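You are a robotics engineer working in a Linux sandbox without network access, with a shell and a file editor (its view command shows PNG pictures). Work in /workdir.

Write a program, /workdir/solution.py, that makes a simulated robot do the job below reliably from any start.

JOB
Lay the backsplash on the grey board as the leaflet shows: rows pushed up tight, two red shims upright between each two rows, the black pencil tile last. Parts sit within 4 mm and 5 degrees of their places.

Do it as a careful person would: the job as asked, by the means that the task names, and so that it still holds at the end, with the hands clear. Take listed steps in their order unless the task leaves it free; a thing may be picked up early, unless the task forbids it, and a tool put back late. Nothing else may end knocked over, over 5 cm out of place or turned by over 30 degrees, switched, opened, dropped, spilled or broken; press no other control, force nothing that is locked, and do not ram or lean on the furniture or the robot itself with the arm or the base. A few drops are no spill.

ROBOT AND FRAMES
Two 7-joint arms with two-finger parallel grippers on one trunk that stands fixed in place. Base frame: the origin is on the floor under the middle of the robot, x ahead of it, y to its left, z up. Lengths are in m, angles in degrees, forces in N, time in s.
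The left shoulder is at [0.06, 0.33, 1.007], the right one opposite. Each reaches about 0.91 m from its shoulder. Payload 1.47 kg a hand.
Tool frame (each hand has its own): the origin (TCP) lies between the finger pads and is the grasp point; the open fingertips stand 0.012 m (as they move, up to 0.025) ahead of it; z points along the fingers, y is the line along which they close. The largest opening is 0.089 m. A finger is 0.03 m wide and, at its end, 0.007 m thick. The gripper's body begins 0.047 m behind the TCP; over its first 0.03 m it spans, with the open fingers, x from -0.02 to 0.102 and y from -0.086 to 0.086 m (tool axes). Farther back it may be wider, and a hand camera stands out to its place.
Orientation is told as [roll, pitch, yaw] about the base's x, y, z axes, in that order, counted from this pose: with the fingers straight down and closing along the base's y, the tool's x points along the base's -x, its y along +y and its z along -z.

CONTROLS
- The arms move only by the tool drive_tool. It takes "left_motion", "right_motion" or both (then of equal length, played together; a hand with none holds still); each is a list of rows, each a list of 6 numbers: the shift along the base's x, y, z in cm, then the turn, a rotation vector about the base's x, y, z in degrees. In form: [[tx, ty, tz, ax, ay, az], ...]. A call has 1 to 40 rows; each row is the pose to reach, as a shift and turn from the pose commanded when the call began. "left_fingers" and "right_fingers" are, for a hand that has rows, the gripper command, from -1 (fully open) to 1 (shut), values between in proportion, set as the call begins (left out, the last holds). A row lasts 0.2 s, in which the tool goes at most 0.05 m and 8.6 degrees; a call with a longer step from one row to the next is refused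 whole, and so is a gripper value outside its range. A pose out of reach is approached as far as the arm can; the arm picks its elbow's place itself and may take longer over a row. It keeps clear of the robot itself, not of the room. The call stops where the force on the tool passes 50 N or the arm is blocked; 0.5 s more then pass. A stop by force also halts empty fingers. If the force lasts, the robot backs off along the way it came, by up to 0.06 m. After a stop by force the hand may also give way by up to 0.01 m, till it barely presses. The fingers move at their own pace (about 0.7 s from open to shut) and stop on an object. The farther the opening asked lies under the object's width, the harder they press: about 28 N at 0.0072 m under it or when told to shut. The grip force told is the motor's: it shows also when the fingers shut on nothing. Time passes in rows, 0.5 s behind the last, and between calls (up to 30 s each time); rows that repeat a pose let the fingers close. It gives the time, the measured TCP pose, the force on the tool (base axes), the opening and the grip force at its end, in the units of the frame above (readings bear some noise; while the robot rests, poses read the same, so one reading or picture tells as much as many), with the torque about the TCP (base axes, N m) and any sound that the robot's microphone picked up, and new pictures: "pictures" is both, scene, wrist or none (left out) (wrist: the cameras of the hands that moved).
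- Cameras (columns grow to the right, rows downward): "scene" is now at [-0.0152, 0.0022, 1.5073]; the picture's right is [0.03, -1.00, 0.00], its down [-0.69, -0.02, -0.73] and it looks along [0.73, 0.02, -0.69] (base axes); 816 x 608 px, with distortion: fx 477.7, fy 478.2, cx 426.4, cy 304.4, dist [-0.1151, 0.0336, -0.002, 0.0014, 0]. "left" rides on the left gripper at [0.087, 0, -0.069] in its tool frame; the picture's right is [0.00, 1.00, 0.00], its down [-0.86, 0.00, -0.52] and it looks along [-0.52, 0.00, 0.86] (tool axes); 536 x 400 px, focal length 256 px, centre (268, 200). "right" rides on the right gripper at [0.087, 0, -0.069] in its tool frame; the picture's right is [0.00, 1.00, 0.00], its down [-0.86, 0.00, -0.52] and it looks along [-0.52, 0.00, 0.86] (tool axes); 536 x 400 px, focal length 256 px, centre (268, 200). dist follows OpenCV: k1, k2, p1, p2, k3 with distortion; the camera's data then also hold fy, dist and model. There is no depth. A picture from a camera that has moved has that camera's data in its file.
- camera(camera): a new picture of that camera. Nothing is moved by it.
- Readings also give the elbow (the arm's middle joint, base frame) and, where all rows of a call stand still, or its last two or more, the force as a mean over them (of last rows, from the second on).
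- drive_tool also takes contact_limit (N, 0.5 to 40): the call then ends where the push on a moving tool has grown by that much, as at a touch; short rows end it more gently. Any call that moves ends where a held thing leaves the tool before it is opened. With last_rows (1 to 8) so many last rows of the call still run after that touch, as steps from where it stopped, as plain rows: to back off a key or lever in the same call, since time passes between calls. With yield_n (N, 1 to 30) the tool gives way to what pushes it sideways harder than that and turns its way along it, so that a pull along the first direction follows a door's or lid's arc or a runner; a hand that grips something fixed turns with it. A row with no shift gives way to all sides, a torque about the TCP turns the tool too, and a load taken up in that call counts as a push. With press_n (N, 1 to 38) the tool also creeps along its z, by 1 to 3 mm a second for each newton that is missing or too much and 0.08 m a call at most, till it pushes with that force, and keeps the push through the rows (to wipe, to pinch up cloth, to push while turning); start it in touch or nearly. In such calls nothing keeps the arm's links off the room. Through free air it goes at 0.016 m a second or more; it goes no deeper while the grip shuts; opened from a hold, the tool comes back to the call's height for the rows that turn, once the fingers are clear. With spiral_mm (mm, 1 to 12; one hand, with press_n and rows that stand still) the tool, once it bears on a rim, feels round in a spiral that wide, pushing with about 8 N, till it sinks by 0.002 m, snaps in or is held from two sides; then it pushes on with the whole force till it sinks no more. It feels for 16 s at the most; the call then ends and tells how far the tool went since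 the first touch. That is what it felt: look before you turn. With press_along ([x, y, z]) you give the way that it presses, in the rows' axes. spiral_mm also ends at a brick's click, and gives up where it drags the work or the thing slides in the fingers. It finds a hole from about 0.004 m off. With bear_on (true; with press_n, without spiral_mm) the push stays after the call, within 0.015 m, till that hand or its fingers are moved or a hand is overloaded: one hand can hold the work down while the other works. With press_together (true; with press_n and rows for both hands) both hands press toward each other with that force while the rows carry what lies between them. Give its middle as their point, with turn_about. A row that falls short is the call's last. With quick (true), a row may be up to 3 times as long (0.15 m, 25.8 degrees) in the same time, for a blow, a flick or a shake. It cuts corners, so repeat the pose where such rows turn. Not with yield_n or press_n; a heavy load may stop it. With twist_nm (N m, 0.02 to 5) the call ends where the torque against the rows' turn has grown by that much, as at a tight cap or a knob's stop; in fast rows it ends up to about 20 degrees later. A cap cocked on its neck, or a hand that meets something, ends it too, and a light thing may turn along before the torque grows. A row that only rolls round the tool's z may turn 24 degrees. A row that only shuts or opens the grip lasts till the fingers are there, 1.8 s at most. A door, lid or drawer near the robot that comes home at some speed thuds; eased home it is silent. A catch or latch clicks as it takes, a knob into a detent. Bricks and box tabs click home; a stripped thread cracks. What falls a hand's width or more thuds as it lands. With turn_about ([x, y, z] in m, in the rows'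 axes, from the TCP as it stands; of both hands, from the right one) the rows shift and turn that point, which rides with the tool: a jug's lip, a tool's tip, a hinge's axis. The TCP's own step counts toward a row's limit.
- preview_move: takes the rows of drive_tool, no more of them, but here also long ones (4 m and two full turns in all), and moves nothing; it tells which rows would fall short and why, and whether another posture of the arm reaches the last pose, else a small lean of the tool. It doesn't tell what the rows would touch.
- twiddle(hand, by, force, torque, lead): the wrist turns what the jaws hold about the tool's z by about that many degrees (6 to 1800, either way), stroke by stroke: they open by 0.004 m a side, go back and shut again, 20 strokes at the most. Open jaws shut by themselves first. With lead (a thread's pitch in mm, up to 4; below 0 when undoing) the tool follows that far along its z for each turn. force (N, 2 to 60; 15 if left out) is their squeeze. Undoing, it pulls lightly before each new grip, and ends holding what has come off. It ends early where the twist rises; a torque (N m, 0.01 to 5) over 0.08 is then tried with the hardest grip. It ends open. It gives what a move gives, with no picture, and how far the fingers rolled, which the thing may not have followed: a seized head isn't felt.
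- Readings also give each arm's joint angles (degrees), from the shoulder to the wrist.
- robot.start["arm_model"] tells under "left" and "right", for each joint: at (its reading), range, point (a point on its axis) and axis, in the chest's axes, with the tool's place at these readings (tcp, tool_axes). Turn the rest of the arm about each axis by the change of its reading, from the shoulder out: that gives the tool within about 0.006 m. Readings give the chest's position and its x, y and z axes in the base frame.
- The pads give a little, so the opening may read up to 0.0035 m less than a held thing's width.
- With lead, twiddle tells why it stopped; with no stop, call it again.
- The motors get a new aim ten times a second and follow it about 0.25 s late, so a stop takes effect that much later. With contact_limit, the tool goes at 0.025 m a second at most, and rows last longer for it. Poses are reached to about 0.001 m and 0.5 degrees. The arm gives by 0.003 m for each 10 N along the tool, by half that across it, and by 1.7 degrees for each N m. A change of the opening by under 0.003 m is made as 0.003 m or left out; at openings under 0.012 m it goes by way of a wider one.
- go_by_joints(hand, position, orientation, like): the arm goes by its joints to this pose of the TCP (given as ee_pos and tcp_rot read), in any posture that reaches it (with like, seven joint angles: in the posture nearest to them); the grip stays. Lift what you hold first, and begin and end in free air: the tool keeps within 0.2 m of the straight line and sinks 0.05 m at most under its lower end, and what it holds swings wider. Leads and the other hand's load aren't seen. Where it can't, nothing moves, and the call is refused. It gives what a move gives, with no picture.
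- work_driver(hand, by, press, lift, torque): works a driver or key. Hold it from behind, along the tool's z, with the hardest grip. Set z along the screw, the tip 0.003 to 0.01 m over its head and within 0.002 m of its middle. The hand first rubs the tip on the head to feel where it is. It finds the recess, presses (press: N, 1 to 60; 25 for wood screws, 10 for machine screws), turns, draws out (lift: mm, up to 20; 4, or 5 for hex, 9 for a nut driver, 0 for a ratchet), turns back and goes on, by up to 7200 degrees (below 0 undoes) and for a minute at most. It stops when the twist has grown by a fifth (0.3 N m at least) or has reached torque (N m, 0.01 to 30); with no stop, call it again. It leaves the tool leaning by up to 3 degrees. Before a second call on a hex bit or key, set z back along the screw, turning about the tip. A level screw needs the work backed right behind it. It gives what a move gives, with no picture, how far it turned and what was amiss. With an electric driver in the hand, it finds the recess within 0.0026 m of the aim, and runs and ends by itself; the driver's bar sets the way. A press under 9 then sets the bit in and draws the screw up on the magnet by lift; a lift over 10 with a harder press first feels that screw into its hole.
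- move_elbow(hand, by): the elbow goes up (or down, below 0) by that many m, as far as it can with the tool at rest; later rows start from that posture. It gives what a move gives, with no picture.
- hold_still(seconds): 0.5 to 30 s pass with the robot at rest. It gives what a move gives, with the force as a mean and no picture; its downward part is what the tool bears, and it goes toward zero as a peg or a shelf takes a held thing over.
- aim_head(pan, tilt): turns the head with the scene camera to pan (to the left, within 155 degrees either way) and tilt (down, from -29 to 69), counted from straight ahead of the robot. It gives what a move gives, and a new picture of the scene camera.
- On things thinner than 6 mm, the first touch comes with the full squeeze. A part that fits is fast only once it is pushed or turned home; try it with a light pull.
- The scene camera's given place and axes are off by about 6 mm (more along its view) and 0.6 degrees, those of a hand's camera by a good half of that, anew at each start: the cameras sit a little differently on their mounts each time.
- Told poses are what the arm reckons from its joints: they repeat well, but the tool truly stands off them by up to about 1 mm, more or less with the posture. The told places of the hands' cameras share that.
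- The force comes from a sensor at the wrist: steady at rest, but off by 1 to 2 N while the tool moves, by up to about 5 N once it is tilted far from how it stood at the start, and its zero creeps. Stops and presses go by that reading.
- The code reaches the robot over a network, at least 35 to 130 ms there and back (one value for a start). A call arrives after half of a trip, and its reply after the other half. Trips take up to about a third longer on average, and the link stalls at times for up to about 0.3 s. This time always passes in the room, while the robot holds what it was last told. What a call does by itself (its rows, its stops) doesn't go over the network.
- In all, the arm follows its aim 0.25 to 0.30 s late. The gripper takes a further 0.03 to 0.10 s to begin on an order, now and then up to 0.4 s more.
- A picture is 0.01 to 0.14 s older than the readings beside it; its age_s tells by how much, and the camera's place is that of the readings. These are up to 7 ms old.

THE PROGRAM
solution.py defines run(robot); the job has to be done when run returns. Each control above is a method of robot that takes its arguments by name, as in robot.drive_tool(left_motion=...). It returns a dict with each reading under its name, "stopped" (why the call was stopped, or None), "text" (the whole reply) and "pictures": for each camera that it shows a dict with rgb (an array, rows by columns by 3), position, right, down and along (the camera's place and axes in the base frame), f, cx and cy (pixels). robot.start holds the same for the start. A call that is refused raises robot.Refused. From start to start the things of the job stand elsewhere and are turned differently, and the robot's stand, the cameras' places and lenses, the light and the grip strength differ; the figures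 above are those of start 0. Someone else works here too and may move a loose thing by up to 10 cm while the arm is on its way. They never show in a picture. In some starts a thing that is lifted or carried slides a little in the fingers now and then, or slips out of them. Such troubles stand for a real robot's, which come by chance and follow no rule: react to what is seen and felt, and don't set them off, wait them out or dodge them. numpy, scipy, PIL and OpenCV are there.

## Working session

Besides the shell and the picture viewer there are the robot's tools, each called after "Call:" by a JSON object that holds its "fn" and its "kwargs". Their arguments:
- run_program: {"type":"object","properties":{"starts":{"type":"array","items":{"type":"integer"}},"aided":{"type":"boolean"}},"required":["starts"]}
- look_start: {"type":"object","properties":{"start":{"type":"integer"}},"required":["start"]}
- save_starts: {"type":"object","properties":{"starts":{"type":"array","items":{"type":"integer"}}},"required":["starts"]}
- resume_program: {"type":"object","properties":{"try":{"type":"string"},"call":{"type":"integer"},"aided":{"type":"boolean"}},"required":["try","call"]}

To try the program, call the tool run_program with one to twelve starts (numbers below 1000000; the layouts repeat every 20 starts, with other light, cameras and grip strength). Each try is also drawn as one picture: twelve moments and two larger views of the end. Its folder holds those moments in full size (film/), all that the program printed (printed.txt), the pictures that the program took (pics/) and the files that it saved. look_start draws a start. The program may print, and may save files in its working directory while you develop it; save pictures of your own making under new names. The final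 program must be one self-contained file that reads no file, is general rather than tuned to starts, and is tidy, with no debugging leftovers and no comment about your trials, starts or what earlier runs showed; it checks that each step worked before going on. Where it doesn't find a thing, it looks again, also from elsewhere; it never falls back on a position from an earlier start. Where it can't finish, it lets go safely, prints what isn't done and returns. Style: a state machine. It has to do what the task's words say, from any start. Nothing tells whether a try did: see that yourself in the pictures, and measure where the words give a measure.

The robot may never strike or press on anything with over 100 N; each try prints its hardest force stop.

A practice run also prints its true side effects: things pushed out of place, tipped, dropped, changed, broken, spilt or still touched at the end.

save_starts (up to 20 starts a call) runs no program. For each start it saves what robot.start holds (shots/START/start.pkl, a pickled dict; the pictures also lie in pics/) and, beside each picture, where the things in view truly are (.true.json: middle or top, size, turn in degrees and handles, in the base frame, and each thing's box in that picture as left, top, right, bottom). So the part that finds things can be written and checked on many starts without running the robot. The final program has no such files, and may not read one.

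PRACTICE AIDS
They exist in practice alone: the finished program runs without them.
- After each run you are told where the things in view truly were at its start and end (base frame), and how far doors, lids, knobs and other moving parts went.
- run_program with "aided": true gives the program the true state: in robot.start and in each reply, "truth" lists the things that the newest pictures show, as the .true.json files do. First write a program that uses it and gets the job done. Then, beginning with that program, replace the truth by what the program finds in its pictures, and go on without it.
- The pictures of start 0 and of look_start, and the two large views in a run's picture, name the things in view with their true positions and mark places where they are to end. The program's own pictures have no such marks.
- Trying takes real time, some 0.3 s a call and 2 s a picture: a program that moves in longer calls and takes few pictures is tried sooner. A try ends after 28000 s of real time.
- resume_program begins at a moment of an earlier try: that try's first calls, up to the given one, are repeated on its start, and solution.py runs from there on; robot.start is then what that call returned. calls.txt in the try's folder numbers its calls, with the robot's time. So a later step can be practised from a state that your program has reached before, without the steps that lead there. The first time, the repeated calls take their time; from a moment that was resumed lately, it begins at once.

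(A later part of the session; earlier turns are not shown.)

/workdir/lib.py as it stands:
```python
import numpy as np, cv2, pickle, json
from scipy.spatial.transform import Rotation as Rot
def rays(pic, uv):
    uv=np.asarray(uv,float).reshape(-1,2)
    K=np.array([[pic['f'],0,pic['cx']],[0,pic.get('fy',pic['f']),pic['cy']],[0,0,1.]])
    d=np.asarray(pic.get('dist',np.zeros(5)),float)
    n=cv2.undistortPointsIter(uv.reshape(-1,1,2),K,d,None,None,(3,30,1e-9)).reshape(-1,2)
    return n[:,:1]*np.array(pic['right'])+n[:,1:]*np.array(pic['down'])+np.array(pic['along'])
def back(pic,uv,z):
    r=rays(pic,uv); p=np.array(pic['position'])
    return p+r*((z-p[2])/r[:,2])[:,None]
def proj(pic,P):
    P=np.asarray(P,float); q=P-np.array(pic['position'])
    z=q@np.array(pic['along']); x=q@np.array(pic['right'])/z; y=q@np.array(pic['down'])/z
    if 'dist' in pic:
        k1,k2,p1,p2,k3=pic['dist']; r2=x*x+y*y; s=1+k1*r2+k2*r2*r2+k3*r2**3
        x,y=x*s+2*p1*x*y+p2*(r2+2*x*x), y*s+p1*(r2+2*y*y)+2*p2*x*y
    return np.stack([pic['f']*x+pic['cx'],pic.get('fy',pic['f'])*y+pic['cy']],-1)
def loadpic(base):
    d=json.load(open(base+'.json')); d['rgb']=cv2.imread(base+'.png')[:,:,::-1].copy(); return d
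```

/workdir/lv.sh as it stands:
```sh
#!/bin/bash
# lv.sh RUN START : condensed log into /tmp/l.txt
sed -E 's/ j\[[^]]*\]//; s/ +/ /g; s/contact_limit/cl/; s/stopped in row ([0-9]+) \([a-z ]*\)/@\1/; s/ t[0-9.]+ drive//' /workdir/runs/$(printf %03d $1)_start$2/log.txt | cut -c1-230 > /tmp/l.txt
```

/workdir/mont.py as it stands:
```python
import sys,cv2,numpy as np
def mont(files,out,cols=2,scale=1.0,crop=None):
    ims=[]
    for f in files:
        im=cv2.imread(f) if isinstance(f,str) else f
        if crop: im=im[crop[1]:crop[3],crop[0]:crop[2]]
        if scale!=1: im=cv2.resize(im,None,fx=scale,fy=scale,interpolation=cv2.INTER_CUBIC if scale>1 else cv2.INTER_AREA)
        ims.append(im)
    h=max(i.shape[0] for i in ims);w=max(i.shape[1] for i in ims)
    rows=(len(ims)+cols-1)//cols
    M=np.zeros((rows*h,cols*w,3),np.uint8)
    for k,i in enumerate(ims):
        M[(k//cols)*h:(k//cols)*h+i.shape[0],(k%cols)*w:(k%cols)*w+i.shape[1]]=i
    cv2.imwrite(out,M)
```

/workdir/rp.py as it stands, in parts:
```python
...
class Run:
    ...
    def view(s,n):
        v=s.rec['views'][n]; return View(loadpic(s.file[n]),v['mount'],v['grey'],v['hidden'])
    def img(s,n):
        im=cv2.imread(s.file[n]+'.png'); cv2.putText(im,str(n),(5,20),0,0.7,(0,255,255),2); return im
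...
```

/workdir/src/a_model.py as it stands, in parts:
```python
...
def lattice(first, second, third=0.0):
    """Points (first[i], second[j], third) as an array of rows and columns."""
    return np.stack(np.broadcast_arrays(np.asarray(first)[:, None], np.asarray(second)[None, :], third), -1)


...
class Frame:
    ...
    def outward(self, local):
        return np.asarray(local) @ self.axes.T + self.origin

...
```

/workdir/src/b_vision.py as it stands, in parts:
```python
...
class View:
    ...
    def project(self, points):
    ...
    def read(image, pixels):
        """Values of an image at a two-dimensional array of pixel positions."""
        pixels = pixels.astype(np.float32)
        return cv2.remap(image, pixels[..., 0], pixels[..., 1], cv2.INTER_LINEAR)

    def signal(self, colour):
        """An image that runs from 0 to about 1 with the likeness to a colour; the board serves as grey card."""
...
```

```bash
cd /workdir && grep -c "tilt 1[0-9][0-9]" runs/01[245]_*/log.txt | grep -v ":0"; ./lv.sh 15 12; grep -n -A14 "TEST drop of white half" /tmp/l.txt | cut -c1-200 | grep "exam\|PIC\|SETB"; ./lv.sh 15 14; sed -n 196,214p /tmp/l.txt | cut -c1-150; python3 - <<'E'
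from rp import *
R=Run('15.12'); S=Run('15.14')
n=[k for k in R.rec['views'] if 393<k<402]; print(n); m=[k for k in S.rec['views'] if 104<k<114]; print(m)
last=[k for k in R.rec['views'] if 595<k<606]; print(last)
ims=[R.img(n[1]),R.img(last[-2]),S.img(m[1]),cv2.resize(S.img(m[0])[150:550,100:636],(536,400))]
mont(ims,'v/a.png',2)
E
```

```text
runs/015_start12/log.txt:6
runs/015_start7/log.txt:2
785: SETBACK TEST drop of white half tile
792- #397 l n14 uvh[153.2 216.2 100.3] rot[ 0.1 27.7 -179.9] F[ 0.6 -0.2 0.2] w0.0888 PIC 
793- #398 l n6 uvh[ 72.7 301.1 100. ] rot[ 0.3 27.8 -179.4] F[ 0.4 -0.2 0.4] w0.0888 PIC 
794- #399 l n8 uvh[ 73.5 130.1 100.7] rot[ 0.3 27.8 -179.4] F[ 0.5 -0.2 0.5] w0.0888 PIC 
795- examined [168. 216. 2.] -> ('white half tile uvh [173.6 219.5 -6. ] rpy [ 0. 0. -36.1] m1.00', (0.05, 0.05, 0.01)) | TRUE 
798- #400 l n7 uvh[140.5 -0.1 129.6] rot[ 0.1 20.1 -179.5] F[ 0.6 -0.2 0.1] w0.0000 PIC 
799- #401 l n6 uvh[ 9.6 -0.2 130.1] rot[ 0.5 15. -179.5] F[0.9 0. 0.1] w0.0000 PIC 
 #101 l n6 uvh[140.4 379.6 14.4] rot[ -0.3 0.1 178.6] F[-0.2 0.1 0.3] w0.0612 cl=4.0 
 #102 l n4 uvh[140.5 379.5 14.6] rot[ -0.3 0.1 178.6] F[-0.3 0.2 0.2] w0.0501 
CARRY [green half tile of row 2 at +110 mm]
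 #103 l n18 uvh[ 97.1 165.5 77.7] rot[ -0.3 0.1 108.8] F[-0.1 0.2 -0.4] w0.0501 
 #104 l n3 uvh[ 86.6 109.8 77.7] rot[-0.2 0.1 90.6] F[-0.2 -0.1 0.1] w0.0699 
 SETBACK TEST drop of green half tile
RECOVER [green half tile of row 2 at +110 mm]
 #105 l n3 uvh[ 85.9 110.8 99.2] rot[-0.2 0.2 90.7] F[-0.2 0.3 0.2] w0.0699 
CHOOSE [green half tile of row 2 at +110 mm]
SEEK [green half tile of row 2 at +110 mm]
 #106 l n19 uvh[-67.4 511.4 268.8] rot[ -0.2 -0.2 -179.6] F[-0.3 0.1 -0.1] w0.0699 
 #107 camera
 #108 l n12 uvh[180.5 379.5 180.1] rot[ 0. 27.9 -179.5] F[ 0. 0.4 -0.1] w0.0888 PIC 
 #109 l n12 uvh[-67.7 511.4 269. ] rot[ -0.2 0. -179.8] F[-0.3 0.2 0.1] w0.0888 
 #110 r n11 uvh[ 180.1 -380.4 180.3] rot[ 0.2 28. -179.7] F[ 0.3 -0.3 0.9] w0.0888 PIC 
 #111 r n11 uvh[ -70.3 -329.2 269.5] rot[ 0.1 0.1 -180. ] F[ 0.1 -0.2 0.6] w0.0888 
 #112 l n20 uvh[179.7 49.9 180.3] rot[ 0. 27.8 -179.4] F[-0.2 0.2 0.2] w0.0888 PIC 
 #113 aim_head
SURVEY [green half tile of row 2 at +110 mm]
[396, 397, 398, 399, 400, 401]
[107, 108, 110, 112]
[598, 599, 600, 601, 603, 604]
```

View /workdir/v/a.png

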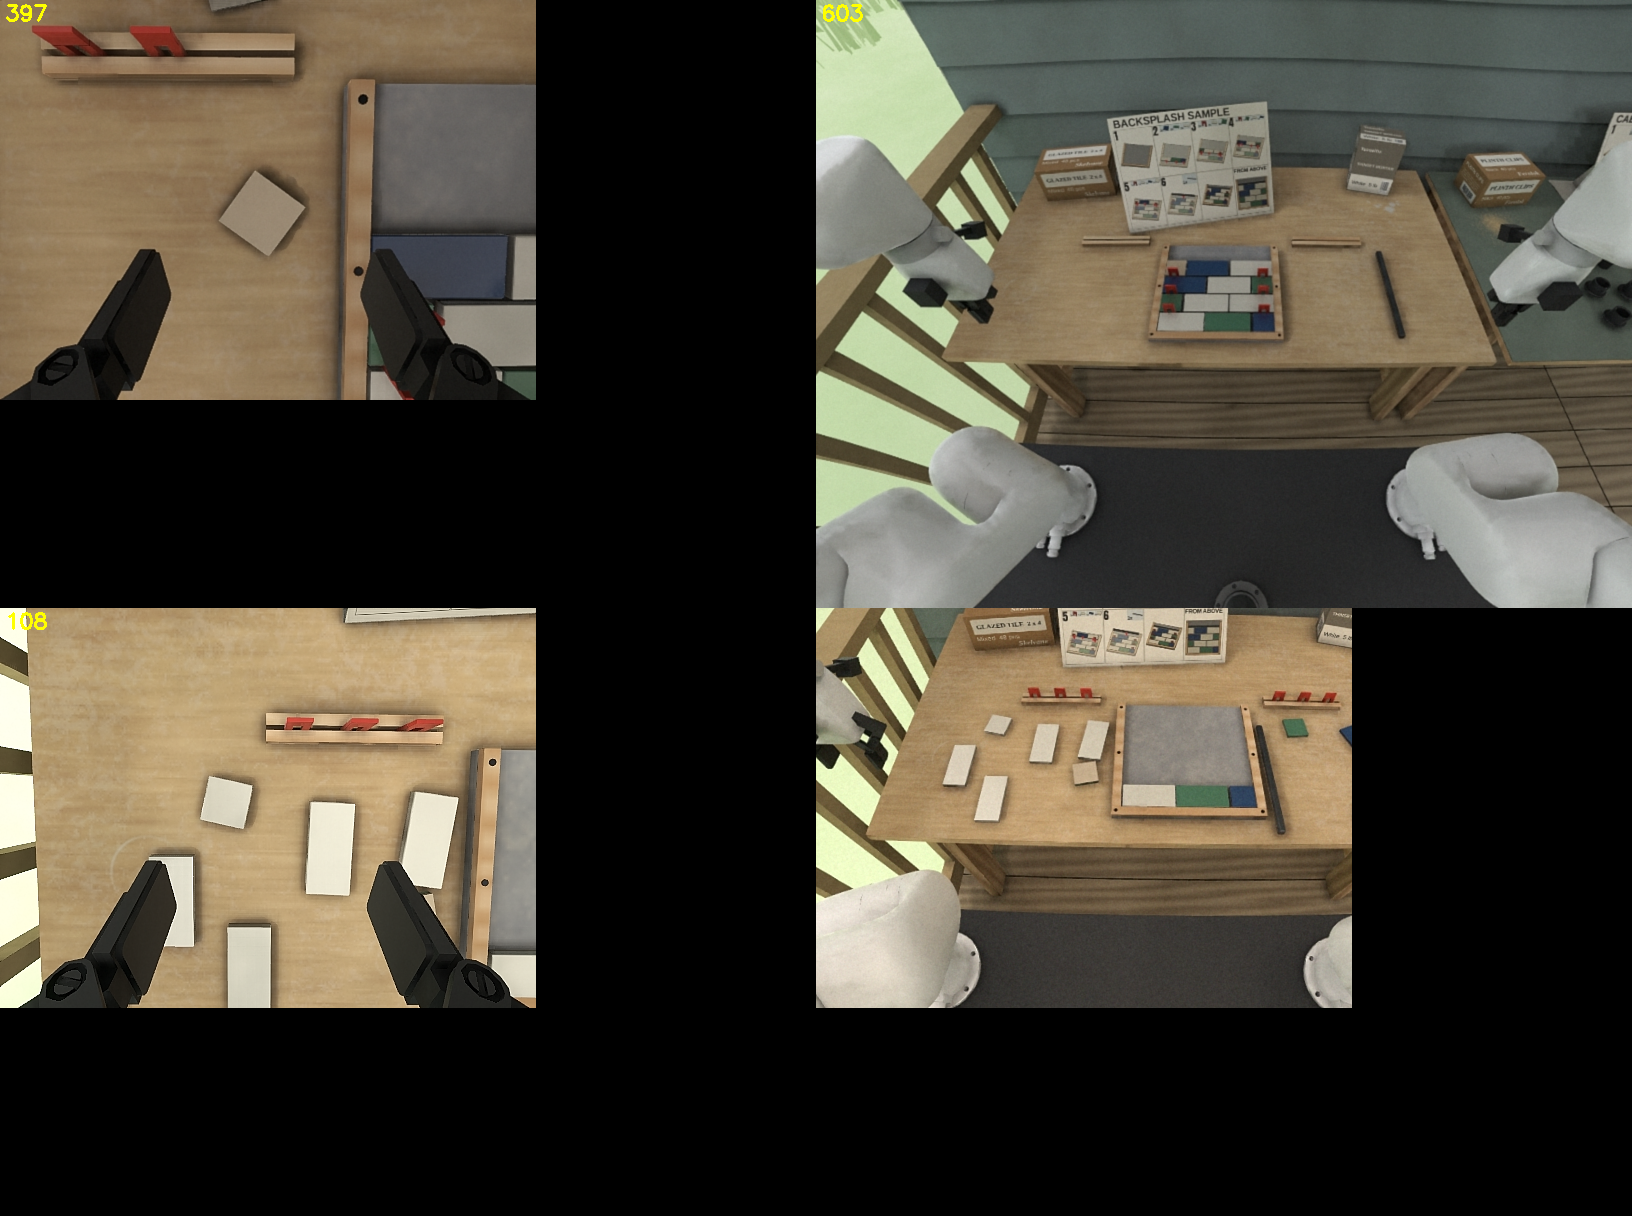

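```bash
cd /workdir && grep "examined.*pencil" runs/015_*/log.txt | cut -c1-170; python3 - <<'E'
from rp import *
ims=[]
for s in (10,11,12):
    R=Run('15.%d'%s)
    e=[e for e in R.rec['examined'] if 'pencil tile' in e['kinds']][0]; print(e['views'])
    ims+=[R.img(e['views'][1]),R.img(e['views'][2])]
    ims.append(R.img([n for n in R.rec['views'] if 'scene' not in R.file[n]][-2]) if s!=12 else R.img(e['views'][0]))
mont(ims,'v/a.png',3)
E
```

```text
runs/015_start10/log.txt:  examined [ 242. -156.    5.] -> ('pencil tile uvh [ 232.7 -159.    16.6] rpy [-1.7 -7.8 90. ] m0.97', (0.269, 0.016, 0.016)) | TRUE 
runs/015_start11/log.txt:  examined [ 212. -266.    5.] -> ('pencil tile uvh [ 202.3 -281.     9.1] rpy [-1.3 -4.1 68.2] m0.78', (0.269, 0.016, 0.016)) | TRUE 
runs/015_start12/log.txt:  examined [ 234. -268.    5.] -> ('pencil tile uvh [ 231.6 -269.1    8.8] rpy [ -2.    4.3 -89.9] m0.99', (0.269, 0.016, 0.016)) | TRUE 
[549, 550, 551]
[592, 593, 594]
[569, 570, 571]
```

View /workdir/v/a.png

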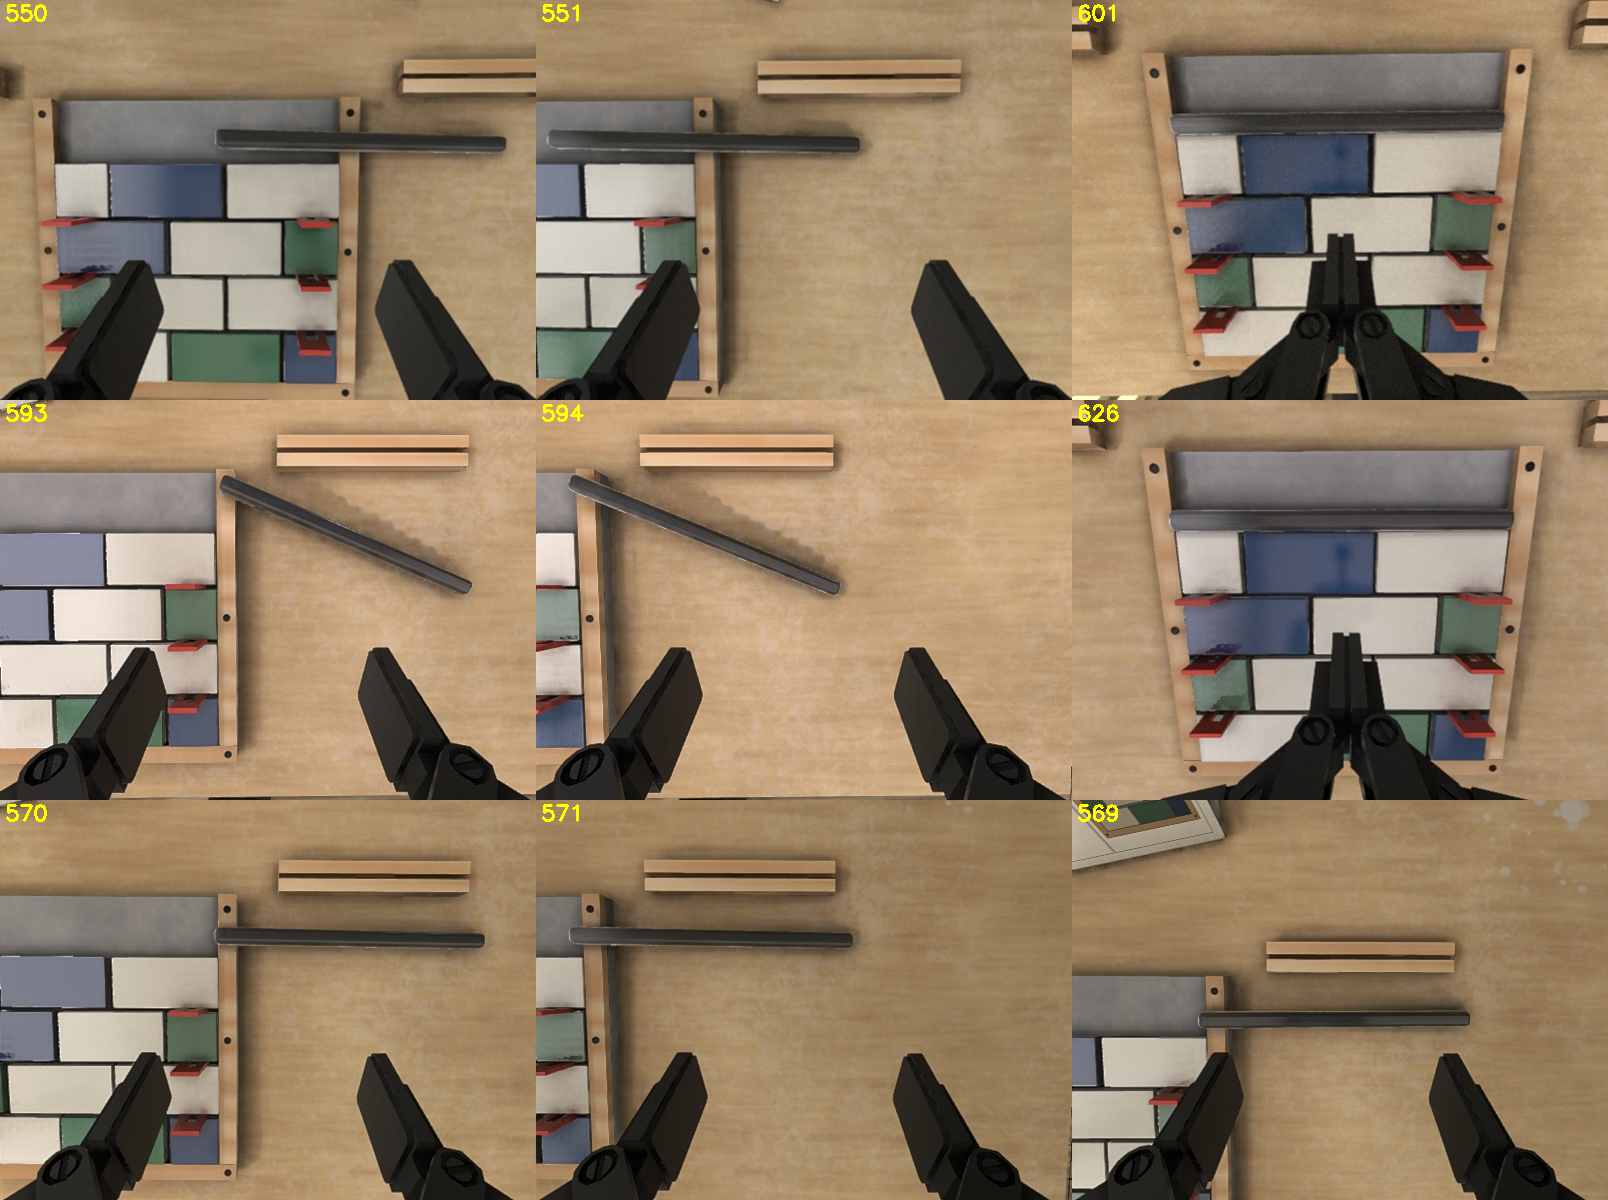

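```bash
cd /workdir && python3 - <<'E'
from rp import *
R=Run('15.11'); S=Run('15.10'); T=Run('15.12')
def z(im,x,y,w=100,h=70): return cv2.resize(np.clip(im[y-h//2:y+h//2,x-w//2:x+w//2].astype(float)**0.7*5.5,0,255).astype(np.uint8),None,fx=4,fy=4,interpolation=cv2.INTER_CUBIC)
ims=[z(R.img(593),235,90),z(R.img(594),290,185),z(S.img(550),235,140),z(S.img(551),300,145)]
ns=[n for n in R.rec['views'] if 575<n<592]; print(ns)
ns=[n for n in R.rec['views'] if 600<n<626]; print(ns)
ims2=[cv2.resize(np.clip(R.img(n).astype(float)**0.7*5.5,0,255).astype(np.uint8),(400,280)) for n in ns[:4]]
mont(ims+ims2,'v/a.png',4)
E
```

```text
[582, 591]
[604, 605, 606, 619]
```

View /workdir/v/a.png

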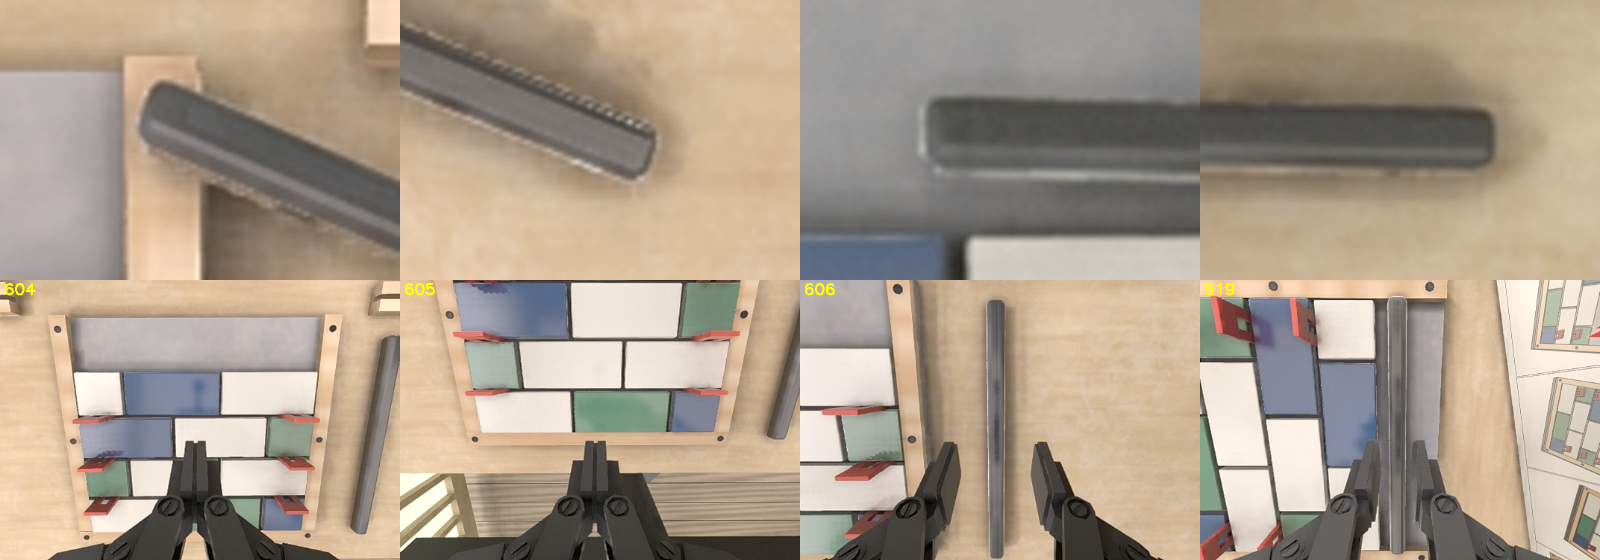

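```bash
cd /workdir && for f in runs/01[245]_*/log.txt; do awk -v f=$f '/^[A-Z]/{st=$0} /^   #/{c=$0} /a part slipped|left the tool/ && /SETBACK|#/{ if ($0 ~ /SETBACK/) {print f, st, substr(c,1,80); want=1} } /examined/ && want {print "      ", substr($0,1,190); want=0}' $f; done | sed 's/runs\///; s/\/log.txt//; s/  */ /g' | cut -c1-200; grep -n "tilt 1[0-9][0-9]" runs/015_start7/log.txt; ./lv.sh 15 7; grep "examined" /tmp/l.txt | tail -5
```

```text
012_start24 CARRY [shim of row 3 at +110 mm] #234 t563.5 drive l n14 uvh[289. 284.2 99.6] rot[-0.4 0.4 89.4] F[ 0.1 0.
012_start24 CARRY [shim of row 4 at +110 mm] #325 t786.5 drive l n14 uvh[285.8 334.3 99.7] rot[ 0. -0.2 89.9] F[-0.1 0.
012_start27 CARRY [blue tile of row 3 at +82 mm] #168 t420.7 drive r n30 uvh[139.1 24.5 77.4] rot[ -0.5 0.2 -95.5] F[ 0.1 
012_start27 RECOVER [blue tile of row 3 at +82 mm] #263 t630.3 drive r n23 uvh[ 181.4 -251.4 79.8] rot[ -0.5 0.4 -136.5] F
012_start29 CARRY [white half tile of row 4 at +110 mm] #265 t635.5 drive l n23 uvh[223.9 402.6 77.8] rot[ 0.3 0.4 -174.7] F[ 0
015_start10 SET_DOWN [white tile of row 1 at +82 mm] #64 t163.9 drive l n11 uvh[36.3 78.9 43.8] rot[-0.1 0.2 89.9] F[-0.3 -0.3 0
 examined [38. 78. 2.] -> ('white tile uvh [39.2 77.4 5. ] rpy [ 0. 0. -89.2] m1.00', (0.105, 0.05, 0.01)) | TRUE white tile [38. 77.5 5.1] y-89 t0
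015_start11 CARRY [green half tile of row 2 at +110 mm] #102 t260.6 drive l n20 uvh[129.7 366.1 78.2] rot[ -0.1 0.1 162.8] F[ 0.6 
 examined [136. 378. 2.] -> ('green half tile uvh [141. 384.3 -6. ] rpy [ 0. 0. -33.2] m1.00', (0.05, 0.05, 0.01)) | TRUE green half tile [139.5 385.1 -6. ] y-33 t0
015_start11 PARK [None] #250 t630.1 drive r n12 uvh[ 43.1 -295.5 77.7] rot[ -0.1 -0.2 179.1] F[ 0
 examined [ 40. -290. 2.] -> ('blue tile uvh [ 47.9 -293. -6. ] rpy [ 0. 0. -0.3] m1.00', (0.105, 0.05, 0.01)) | TRUE blue tile [ 47.8 -291.4 -6. ] y0 t0
015_start11 CARRY [shim of row 3 at -110 mm] #351 t879.7 drive l n22 uvh[291. 344.7 101.3] rot[ 0.2 0.5 89.7] F[ 0.3 -0.
 examined [ 315. -295. -0.] -> ('shim uvh [ 294.3 -289.4 10.1] rpy [ 4.7 -0.1 90.3] m0.94', (0.026, 0.0044, 0.04)) | TRUE tile shim [ 295.8 -288.2 13. ] y-90 t0
015_start11 CARRY [white tile of row 4 at -82 mm] #412 t1035.8 drive l n27 uvh[157.8 420.3 77.6] rot[ 0.1 -0.3 109. ] F[ 0.3
 examined [132. 418. 2.] -> ('white tile uvh [137.2 424.1 -6. ] rpy [ 0. 0. -59.3] m1.00', (0.105, 0.05, 0.01)) | TRUE white tile [135.3 425.1 -6. ] y-59 t0
015_start11 CARRY [pencil tile of row 5 at +0 mm] #586 t1470.0 drive r n29 uvh[ 221.6 -278. 85.7] rot[ 0.2 20.2 -99.3] F[ 
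 examined [ 212. -266. 5.] -> ('pencil tile uvh [ 202.3 -281. 9.1] rpy [-1.3 -4.1 68.2] m0.78', (0.269, 0.016, 0.016)) | TRUE 
015_start13 CARRY [green tile of row 1 at -28 mm] #49 t129.1 drive r n13 uvh[ 14.6 -188.4 77.4] rot[ -0.3 -0.1 -142.1] F[
 examined [ 10. -204. 2.] -> ('green tile uvh [ 8.2 -201.6 6.5] rpy [-10.2 7.1 32.2] m0.99', (0.105, 0.05, 0.01)) | TRUE green tile [ 8.3 -202.1 5.2] y32 t13
015_start13 CARRY [white tile of row 3 at -28 mm] #280 t682.9 drive l n29 uvh[ 13.7 313.7 78.1] rot[ 0.4 -0.2 146.1] F[-0.3 
015_start7 CARRY [green half tile of row 2 at +110 mm] #91 t239.5 drive l n25 uvh[ 97.1 173. 79. ] rot[ -0.1 0.5 114.2] F[ 0.4 -
 examined [ 90. 202. 2.] -> ('green half tile uvh [ 92.4 203.4 -0.3] rpy [ -1.2 -10.4 25. ] m1.00', (0.05, 0.05, 0.01)) | TRUE green half tile [ 91.2 202.4 -1.1] y-65 t12
402:        TRUE tile shim [ 151.7 -200.7    9.9] 82.0 tilt 118
409:        TRUE tile shim [ 151.7 -200.7    9.9] 82.0 tilt 118
 examined [ 80. 274. 2.] -> ('white tile uvh [ 86.5 280.1 -6. ] rpy [ 0. 0. -87.2] m1.00', (0.105, 0.05, 0.01)) | TRUE white tile [ 85.3 279.4 -6.1] y-87 t0
 examined [ 162. -204. -0.] -> ('shim uvh [ 154.1 -201.2 11.2] rpy [ -28. 9. -175.5] m0.93', (0.0044, 0.04, 0.026)) | TRUE tile shim [ 151.7 -200.7 9.9] y82 t118
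 examined [ 115. -250. -0.] -> ('shim uvh [ 122.1 -250.4 -8.8] rpy [ 0. 0. 90.6] m0.92', (0.04, 0.026, 0.0044)) | TRUE tile shim [ 119.6 -250.6 -9.1] y1 t90
 examined [ 124. -297. -0.] -> ('shim uvh [ 131.3 -298.3 -8.8] rpy [ 0. 0. 90.3] m0.92', (0.04, 0.026, 0.0044)) | TRUE tile shim [ 129.6 -298.6 -9.1] y-180 t90
 examined [ 125. -296. -0.] -> ('shim uvh [ 132.2 -296.5 -8.8] rpy [ 0. 0. 90.] m0.92', (0.04, 0.026, 0.0044)) | TRUE tile shim [ 130.6 -296.6 -9.1] y0 t90
```

```bash
cd /workdir && cat > t_col.py <<'E'
from rp import *
def col(v,pts):
    px=v.project(pts.reshape(1,-1,3)); ok=v.read(v.clear,px)>0.99
    if ok.sum()<10: return None
    r,g,b=(v.read(v.logs,px)[ok]-v.grey).T
    f=lambda x:'%5.2f(%.2f)'%(np.median(x),x.std())
    return 'b-r'+f(b-r)+' gr'+f(g-(r+b)/2)+' b'+f(b)+' L'+f((r+g+b)/3)
sq=lattice(np.linspace(-.016,.016,9),np.linspace(-.016,.016,9))
for run,ns,bare,white,wood in (('15.12',[396,397,398,399],(173.6,219.5,-1),None,(173,320,-11)),('15.12',[598,599,601,603],(188.4,109.2,10),(188,-82,10),(173,200,-11)),('15.14',[107,112,114,115,119],(84,214,-1),(25,82,10),(250,-230,-11))):
    R=Run(run)
    for n in ns:
        if n not in R.file: continue
        v=R.view(n); print(run,n,R.file[n][-6:])
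        for name,p in (('bare',bare),('white',white),('wood',wood)):
            if p: print('   %-6s'%name,col(v,R.board.outward(np.array(p)/1000+sq)))
        print('   batten',col(v,R.board.outward(lattice(np.linspace(.15,.24,12),np.linspace(.14,.149,4),.008))))
E
python3 t_col.py
```

```text
15.12 396 _scene
   bare   b-r-0.23(0.01) gr 0.03(0.01) b 0.12(0.02) L 0.24(0.02)
   wood   b-r-0.43(0.01) gr 0.07(0.01) b-0.13(0.02) L 0.11(0.02)
   batten b-r-0.42(0.05) gr 0.04(0.01) b-0.10(0.08) L 0.12(0.05)
15.12 397 0_left
   bare   b-r-0.23(0.00) gr 0.03(0.00) b 0.00(0.01) L 0.13(0.01)
   wood   b-r-0.43(0.02) gr 0.07(0.01) b-0.24(0.03) L-0.00(0.02)
   batten b-r-0.44(0.06) gr 0.04(0.01) b-0.23(0.08) L 0.00(0.05)
15.12 398 1_left
   bare   b-r-0.23(0.01) gr 0.03(0.00) b-0.03(0.01) L 0.09(0.01)
   wood   b-r-0.43(0.02) gr 0.07(0.01) b-0.26(0.03) L-0.02(0.02)
   batten b-r-0.44(0.06) gr 0.04(0.01) b-0.28(0.09) L-0.05(0.06)
15.12 399 2_left
   bare   b-r-0.23(0.01) gr 0.03(0.00) b 0.03(0.01) L 0.16(0.01)
   wood   b-r-0.43(0.02) gr 0.07(0.01) b-0.21(0.03) L 0.03(0.02)
   batten b-r-0.42(0.06) gr 0.04(0.01) b-0.14(0.09) L 0.08(0.06)
15.12 598 6_left
   bare   b-r-0.26(0.01) gr 0.03(0.01) b-0.17(0.07) L-0.03(0.06)
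   white  None
   wood   b-r-0.42(0.02) gr 0.06(0.01) b-0.22(0.04) L 0.01(0.03)
   batten b-r-0.43(0.05) gr 0.04(0.01) b-0.23(0.08) L 0.00(0.05)
15.12 599 8_left
   bare   b-r-0.26(0.01) gr 0.03(0.01) b-0.22(0.06) L-0.08(0.06)
   white  None
   wood   b-r-0.43(0.02) gr 0.06(0.01) b-0.27(0.04) L-0.04(0.03)
   batten b-r-0.42(0.06) gr 0.04(0.01) b-0.25(0.08) L-0.03(0.06)
15.12 601 0_left
   bare   None
   white  None
   wood   b-r-0.42(0.01) gr 0.07(0.01) b-0.23(0.03) L 0.01(0.02)
   batten None
15.12 603 _scene
   bare   b-r-0.32(0.40) gr-0.00(0.19) b-0.13(0.62) L 0.03(0.48)
   white  b-r-0.08(0.05) gr 0.02(0.02) b 0.24(0.09) L 0.29(0.07)
   wood   b-r-0.43(0.01) gr 0.07(0.01) b-0.16(0.03) L 0.08(0.02)
   batten b-r-0.43(0.05) gr 0.04(0.01) b-0.18(0.07) L 0.05(0.05)
15.14 107 _scene
   bare   b-r-0.21(0.01) gr 0.03(0.01) b 0.09(0.02) L 0.21(0.01)
   white  b-r-0.06(0.01) gr 0.02(0.00) b 0.29(0.01) L 0.33(0.01)
   wood   b-r-0.40(0.17) gr 0.07(0.08) b-0.31(0.14) L-0.08(0.17)
   batten b-r-0.41(0.05) gr 0.04(0.01) b-0.12(0.09) L 0.10(0.06)
15.14 112 4_left
   bare   None
   white  b-r-0.07(0.00) gr 0.02(0.00) b 0.21(0.02) L 0.25(0.02)
   wood   b-r-0.41(0.10) gr 0.06(0.04) b-0.27(0.21) L-0.05(0.23)
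   batten b-r-0.42(0.06) gr 0.04(0.00) b-0.23(0.08) L-0.01(0.05)
15.14 115 _scene
   bare   b-r-0.21(0.01) gr 0.03(0.01) b 0.06(0.02) L 0.17(0.01)
   white  b-r-0.06(0.01) gr 0.02(0.00) b 0.28(0.01) L 0.32(0.01)
   wood   b-r-0.40(0.17) gr 0.06(0.08) b-0.30(0.15) L-0.07(0.19)
   batten b-r-0.43(0.05) gr 0.04(0.01) b-0.22(0.08) L 0.02(0.05)
15.14 119 _right
   bare   None
   white  None
   wood   b-r-0.41(0.15) gr 0.06(0.05) b-0.16(0.11) L 0.07(0.13)
   batten None
```

```bash
cd /workdir && ./lv.sh 15 11; grep "loose shim" /tmp/l.txt; grep -n "seen shim\|examined.*shim\|SETBACK" /tmp/l.txt | cut -c1-170 | sed -n 1,30p; grep -A16 "^FREE" /tmp/l.txt | grep -v "^CHOOSE" | cut -c1-140 | tail -42
```

```text
 loose shim uvh [ 290.7 -321.9 13. ] rpy [ 0. 0. 90.] m0.00
 loose shim uvh [ 293.7 -228. 13. ] rpy [ 0. 0. 90.] m1.00
 loose shim uvh [293.2 227.3 13. ] rpy [ 0. 0. 90.] m1.00
 loose shim uvh [293.3 289.1 13. ] rpy [ 0. 0. 90.] m1.00
 loose shim uvh [293.2 350.8 13. ] rpy [ 0. 0. 90.] m1.00
49: examined [ 315. -295. -0.] -> None | TRUE tile shim [ 295.8 -288.2 13. ] y-90 t0
53: examined [ 313. -361. -0.] -> ('shim uvh [ 295. -351.7 9.6] rpy [ 3.2 0.1 90.5] m0.96', (0.026, 0.0044, 0.04)) | TRUE 
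167: SETBACK TEST drop of green half tile
201: SETBACK a part slipped from the left hand
306: seen shim uvh [294.9 228.6 13. ] rpy [ 0. 0. 90.] m1.00 ('left', array([-90.3, 0. , 0. ]), 0.018)
314: SETBACK TEST drop of shim
324: examined [240. 209. -0.] -> ('shim uvh [239.5 207.9 1.2] rpy [0. 0. 4.7] m0.92', (0.04, 0.026, 0.0044)) | TRUE 
328: seen shim uvh [238.9 208. 1.2] rpy [0. 0. 4.4] m0.89 ('left', array([4.1, 0. , 0. ]), 0.018)
365: seen shim uvh [130.4 280.3 9. ] rpy [ 0. 0. 180.] m1.00 ('left', array([-0.3, 0. , 0. ]), 0.018)
397: seen shim uvh [ 295.9 -227.2 13. ] rpy [ 0. 0. 90.] m1.00 ('right', array([89.7, 0. , 0. ]), 0.018)
461: SETBACK TEST drop of blue tile
484: SETBACK a part slipped from the right hand
544: SETBACK TEST drop of green half tile
649: seen shim uvh [294.4 290.7 13. ] rpy [ 0. 0. 90.] m1.00 ('left', array([-90.3, 0. , 0. ]), 0.018)
682: seen shim uvh [294. 352.4 13. ] rpy [ 0. 0. 90.] m1.00 ('left', array([-90.3, 0. , 0. ]), 0.018)
689: SETBACK a part slipped from the left hand
701: examined [ 315. -295. -0.] -> ('shim uvh [ 294.3 -289.4 10.1] rpy [ 4.7 -0.1 90.3] m0.94', (0.026, 0.0044, 0.04)) | TRUE tile shim [ 295.8 -288.2 13. ] y-90 t0
724: SETBACK the shim is not where it was
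735: examined [314. 373. -0.] -> ('shim uvh [293.7 362.1 13. ] rpy [-4.5 0. 90.1] m0.98', (0.026, 0.0044, 0.04)) | TRUE tile shim [291.6 362.8 13. ] y-90 t3
758: seen shim uvh [ 293.5 -351.1 9.6] rpy [ 3.2 0.1 90.5] m1.00 ('right', array([90.2, -0.1, -3.2]), 0.018)
846: SETBACK a part slipped from the left hand
945: seen shim uvh [293.7 361.6 13. ] rpy [-4.5 0. 90.1] m1.00 ('left', array([-90.2, 0. , -4.5]), 0.018)
953: SETBACK TEST drop of shim
966: examined [210. 182. -0.] -> ('shim uvh [199.4 176.7 9.8] rpy [-0.4 0. 89.8] m0.98', (0.026, 0.0044, 0.04)) | TRUE tile shim [197.5 178.4 9. ] y-90 t0
1030: seen shim uvh [199.8 177. 9.8] rpy [-0.4 0. 89.8] m1.00 ('left', array([-90.4, 0. , -0.4]), 0.018)
1064: seen shim uvh [ 293. -289.1 10.2] rpy [ 4.7 -0.1 90.3] m1.00 ('right', array([90. , 0.1, -4.7]), 0.018)
1319: SETBACK a part slipped from the right hand
FREE [green half tile of row 3 at -110 mm]
 #287 r n19 uvh[ 151.2 -223.7 78. ] rot[ 0. -0.1 -142.6] F[-0.2 -0.5 -0.3] w0.0119 
 #288 r n3 uvh[ 150.9 -223.4 38.9] rot[ 0. -0.1 -142.6] F[ 0.2 -0.1 -0.1] w0.0119 
 #289 r n16 uvh[ 151. -223.3 24.2] rot[ 0. -0.1 -142.6] F[ 0.2 -0.3 0.5] w0.0119 cl=3.0 @13: TOUCH
 #290 r n9 uvh[ 145.4 -227.7 24.2] rot[ 0.1 0.1 -142.6] F[1.5 0.7 4.1] w0.0119 press_n=5 
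 #291 r n3 uvh[ 143.4 -229.1 35.6] rot[ 0. -0.1 -142.6] F[ 0. -0.5 0.2] w0.0119 
APPROACH [green half tile of row 3 at -110 mm]
 #292 r n3 uvh[ 143.9 -229.8 78.5] rot[ 0. -0.1 -142.6] F[-0.3 -0.5 -0.7] w0.0119 
 #293 r n19 uvh[ 144.9 -228.2 77.8] rot[ -0.1 -0.1 127.4] F[-0.2 -0.4 0.1] w0.0799 PIC 
 TRUE green half tile [ 145.5 -227.9 -6. ] 38.0 tilt 0
 seen green half tile uvh [ 144.4 -228.8 -6. ] rpy [ 0. 0. 37.9] m1.00 ('right', array([-52.4, 0. , 0. ]), 0.018)
GRIP [green half tile of row 3 at -110 mm]
 #294 r n5 uvh[ 144.3 -229. 26.4] rot[ 0. -0.1 126.9] F[ 0. -0.3 0.1] w0.0608 
 #295 r n6 uvh[ 144. -228.8 14.9] rot[ 0. -0.1 126.9] F[ 0.2 -0.3 -0.1] w0.0608 cl=4.0 
 #296 r n4 uvh[ 144. -228.8 15.2] rot[ -0.1 0. 126.9] F[ 0. -0.4 -0.1] w0.0500 
CARRY [green half tile of row 3 at -110 mm]
 #297 r n32 uvh[ 140.1 -109.6 78.1] rot[ -0.2 -0.2 -91. ] F[ 0. -0.3 -0.5] w0.0500 
--
FREE [pencil tile of row 5 at +0 mm]
 #576 r n5 uvh[ 125. -171.3 80.3] rot[ -0.2 0. 177.1] F[ 0.6 0.7 -0.1] w0.0041 
 #577 r n3 uvh[ 125.3 -171.1 45.1] rot[ -0.2 0.1 177.1] F[ 0.4 0. -0.2] w0.0041 
 #578 r n16 uvh[ 125.4 -171.1 29.8] rot[ -0.2 0. 177.1] F[0.6 0.4 0.2] w0.0041 cl=3.0 @13: TOUCH
 #579 r n13 uvh[ 118. -183.4 29.7] rot[ -0.1 0.1 177.2] F[1.9 2. 3.9] w0.0035 press_n=5 
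 #580 r n3 uvh[ 116.5 -185.4 41.1] rot[ 0.1 -0.1 177.1] F[ 0.7 0.4 -0.3] w0.0032 
APPROACH [pencil tile of row 5 at +0 mm]
 #581 r n3 uvh[ 117.1 -184.5 77.9] rot[ 0.2 -0.1 177.1] F[1. 0.8 0. ] w0.0032 
 #582 r n5 uvh[ 117.4 -184.2 81.1] rot[ -0.1 19.9 176.9] F[ 0.5 0.7 -0.4] w0.0456 PIC 
 seen pencil tile uvh [ 118.6 -179.5 -3. ] rpy [ 0. 0. -2.6] m0.89 ('right', array([-2.9, 20. , 0. ]), np.float64(0.0105))
GRIP [pencil tile of row 5 at +0 mm]
 #583 r n5 uvh[ 118.6 -179.3 38.5] rot[ 0. 19.9 176.9] F[ 0.2 0.4 -0.3] w0.0197 
 #584 r n8 uvh[ 118.3 -179.7 22.5] rot[ 0. 19.8 176.9] F[0.5 0.3 0.3] w0.0197 cl=4.0 
 #585 r n4 uvh[ 118.3 -179.8 22.6] rot[ 0. 19.9 176.9] F[ 0.1 -0.3 0.4] w0.0159 
CARRY [pencil tile of row 5 at +0 mm]
 #586 r n29 uvh[ 221.6 -278. 85.7] rot[ 0.2 20.2 -99.3] F[ 0.7 0.3 -0.3] w0.0000 @18: the held thing left the tool
 SETBACK a part slipped from the right hand
```

```bash
cd /workdir && python3 - <<'E'
from rp import *
ims=[]
for s in ('15.11','15.10','15.12'):
    R=Run(s); n=[k for k in R.rec['views']][9] ; v=R.view(n); print(n,R.file[n])
    for sign in (1,-1):
        P=R.board.outward(lattice(np.arange(0.36,0.25,-0.0005),np.arange(sign*0.29+0.12,sign*0.29-0.12,-0.0005),0.022)); px=v.project(P)
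        a=v.read(v.picture['rgb'],px)[...,::-1]; b=(v.read(v.signal('red'),px)*255).astype(np.uint8)
        ims.append(np.vstack([a,cv2.applyColorMap(b,cv2.COLORMAP_JET)]))
mont([cv2.resize(i,None,fx=.6,fy=.6) for i in ims],'v/a.png',6)
E
```

```text
18 /workdir/runs/015_start11/pics/026_scene
18 /workdir/runs/015_start10/pics/025_scene
18 /workdir/runs/015_start12/pics/025_scene
```

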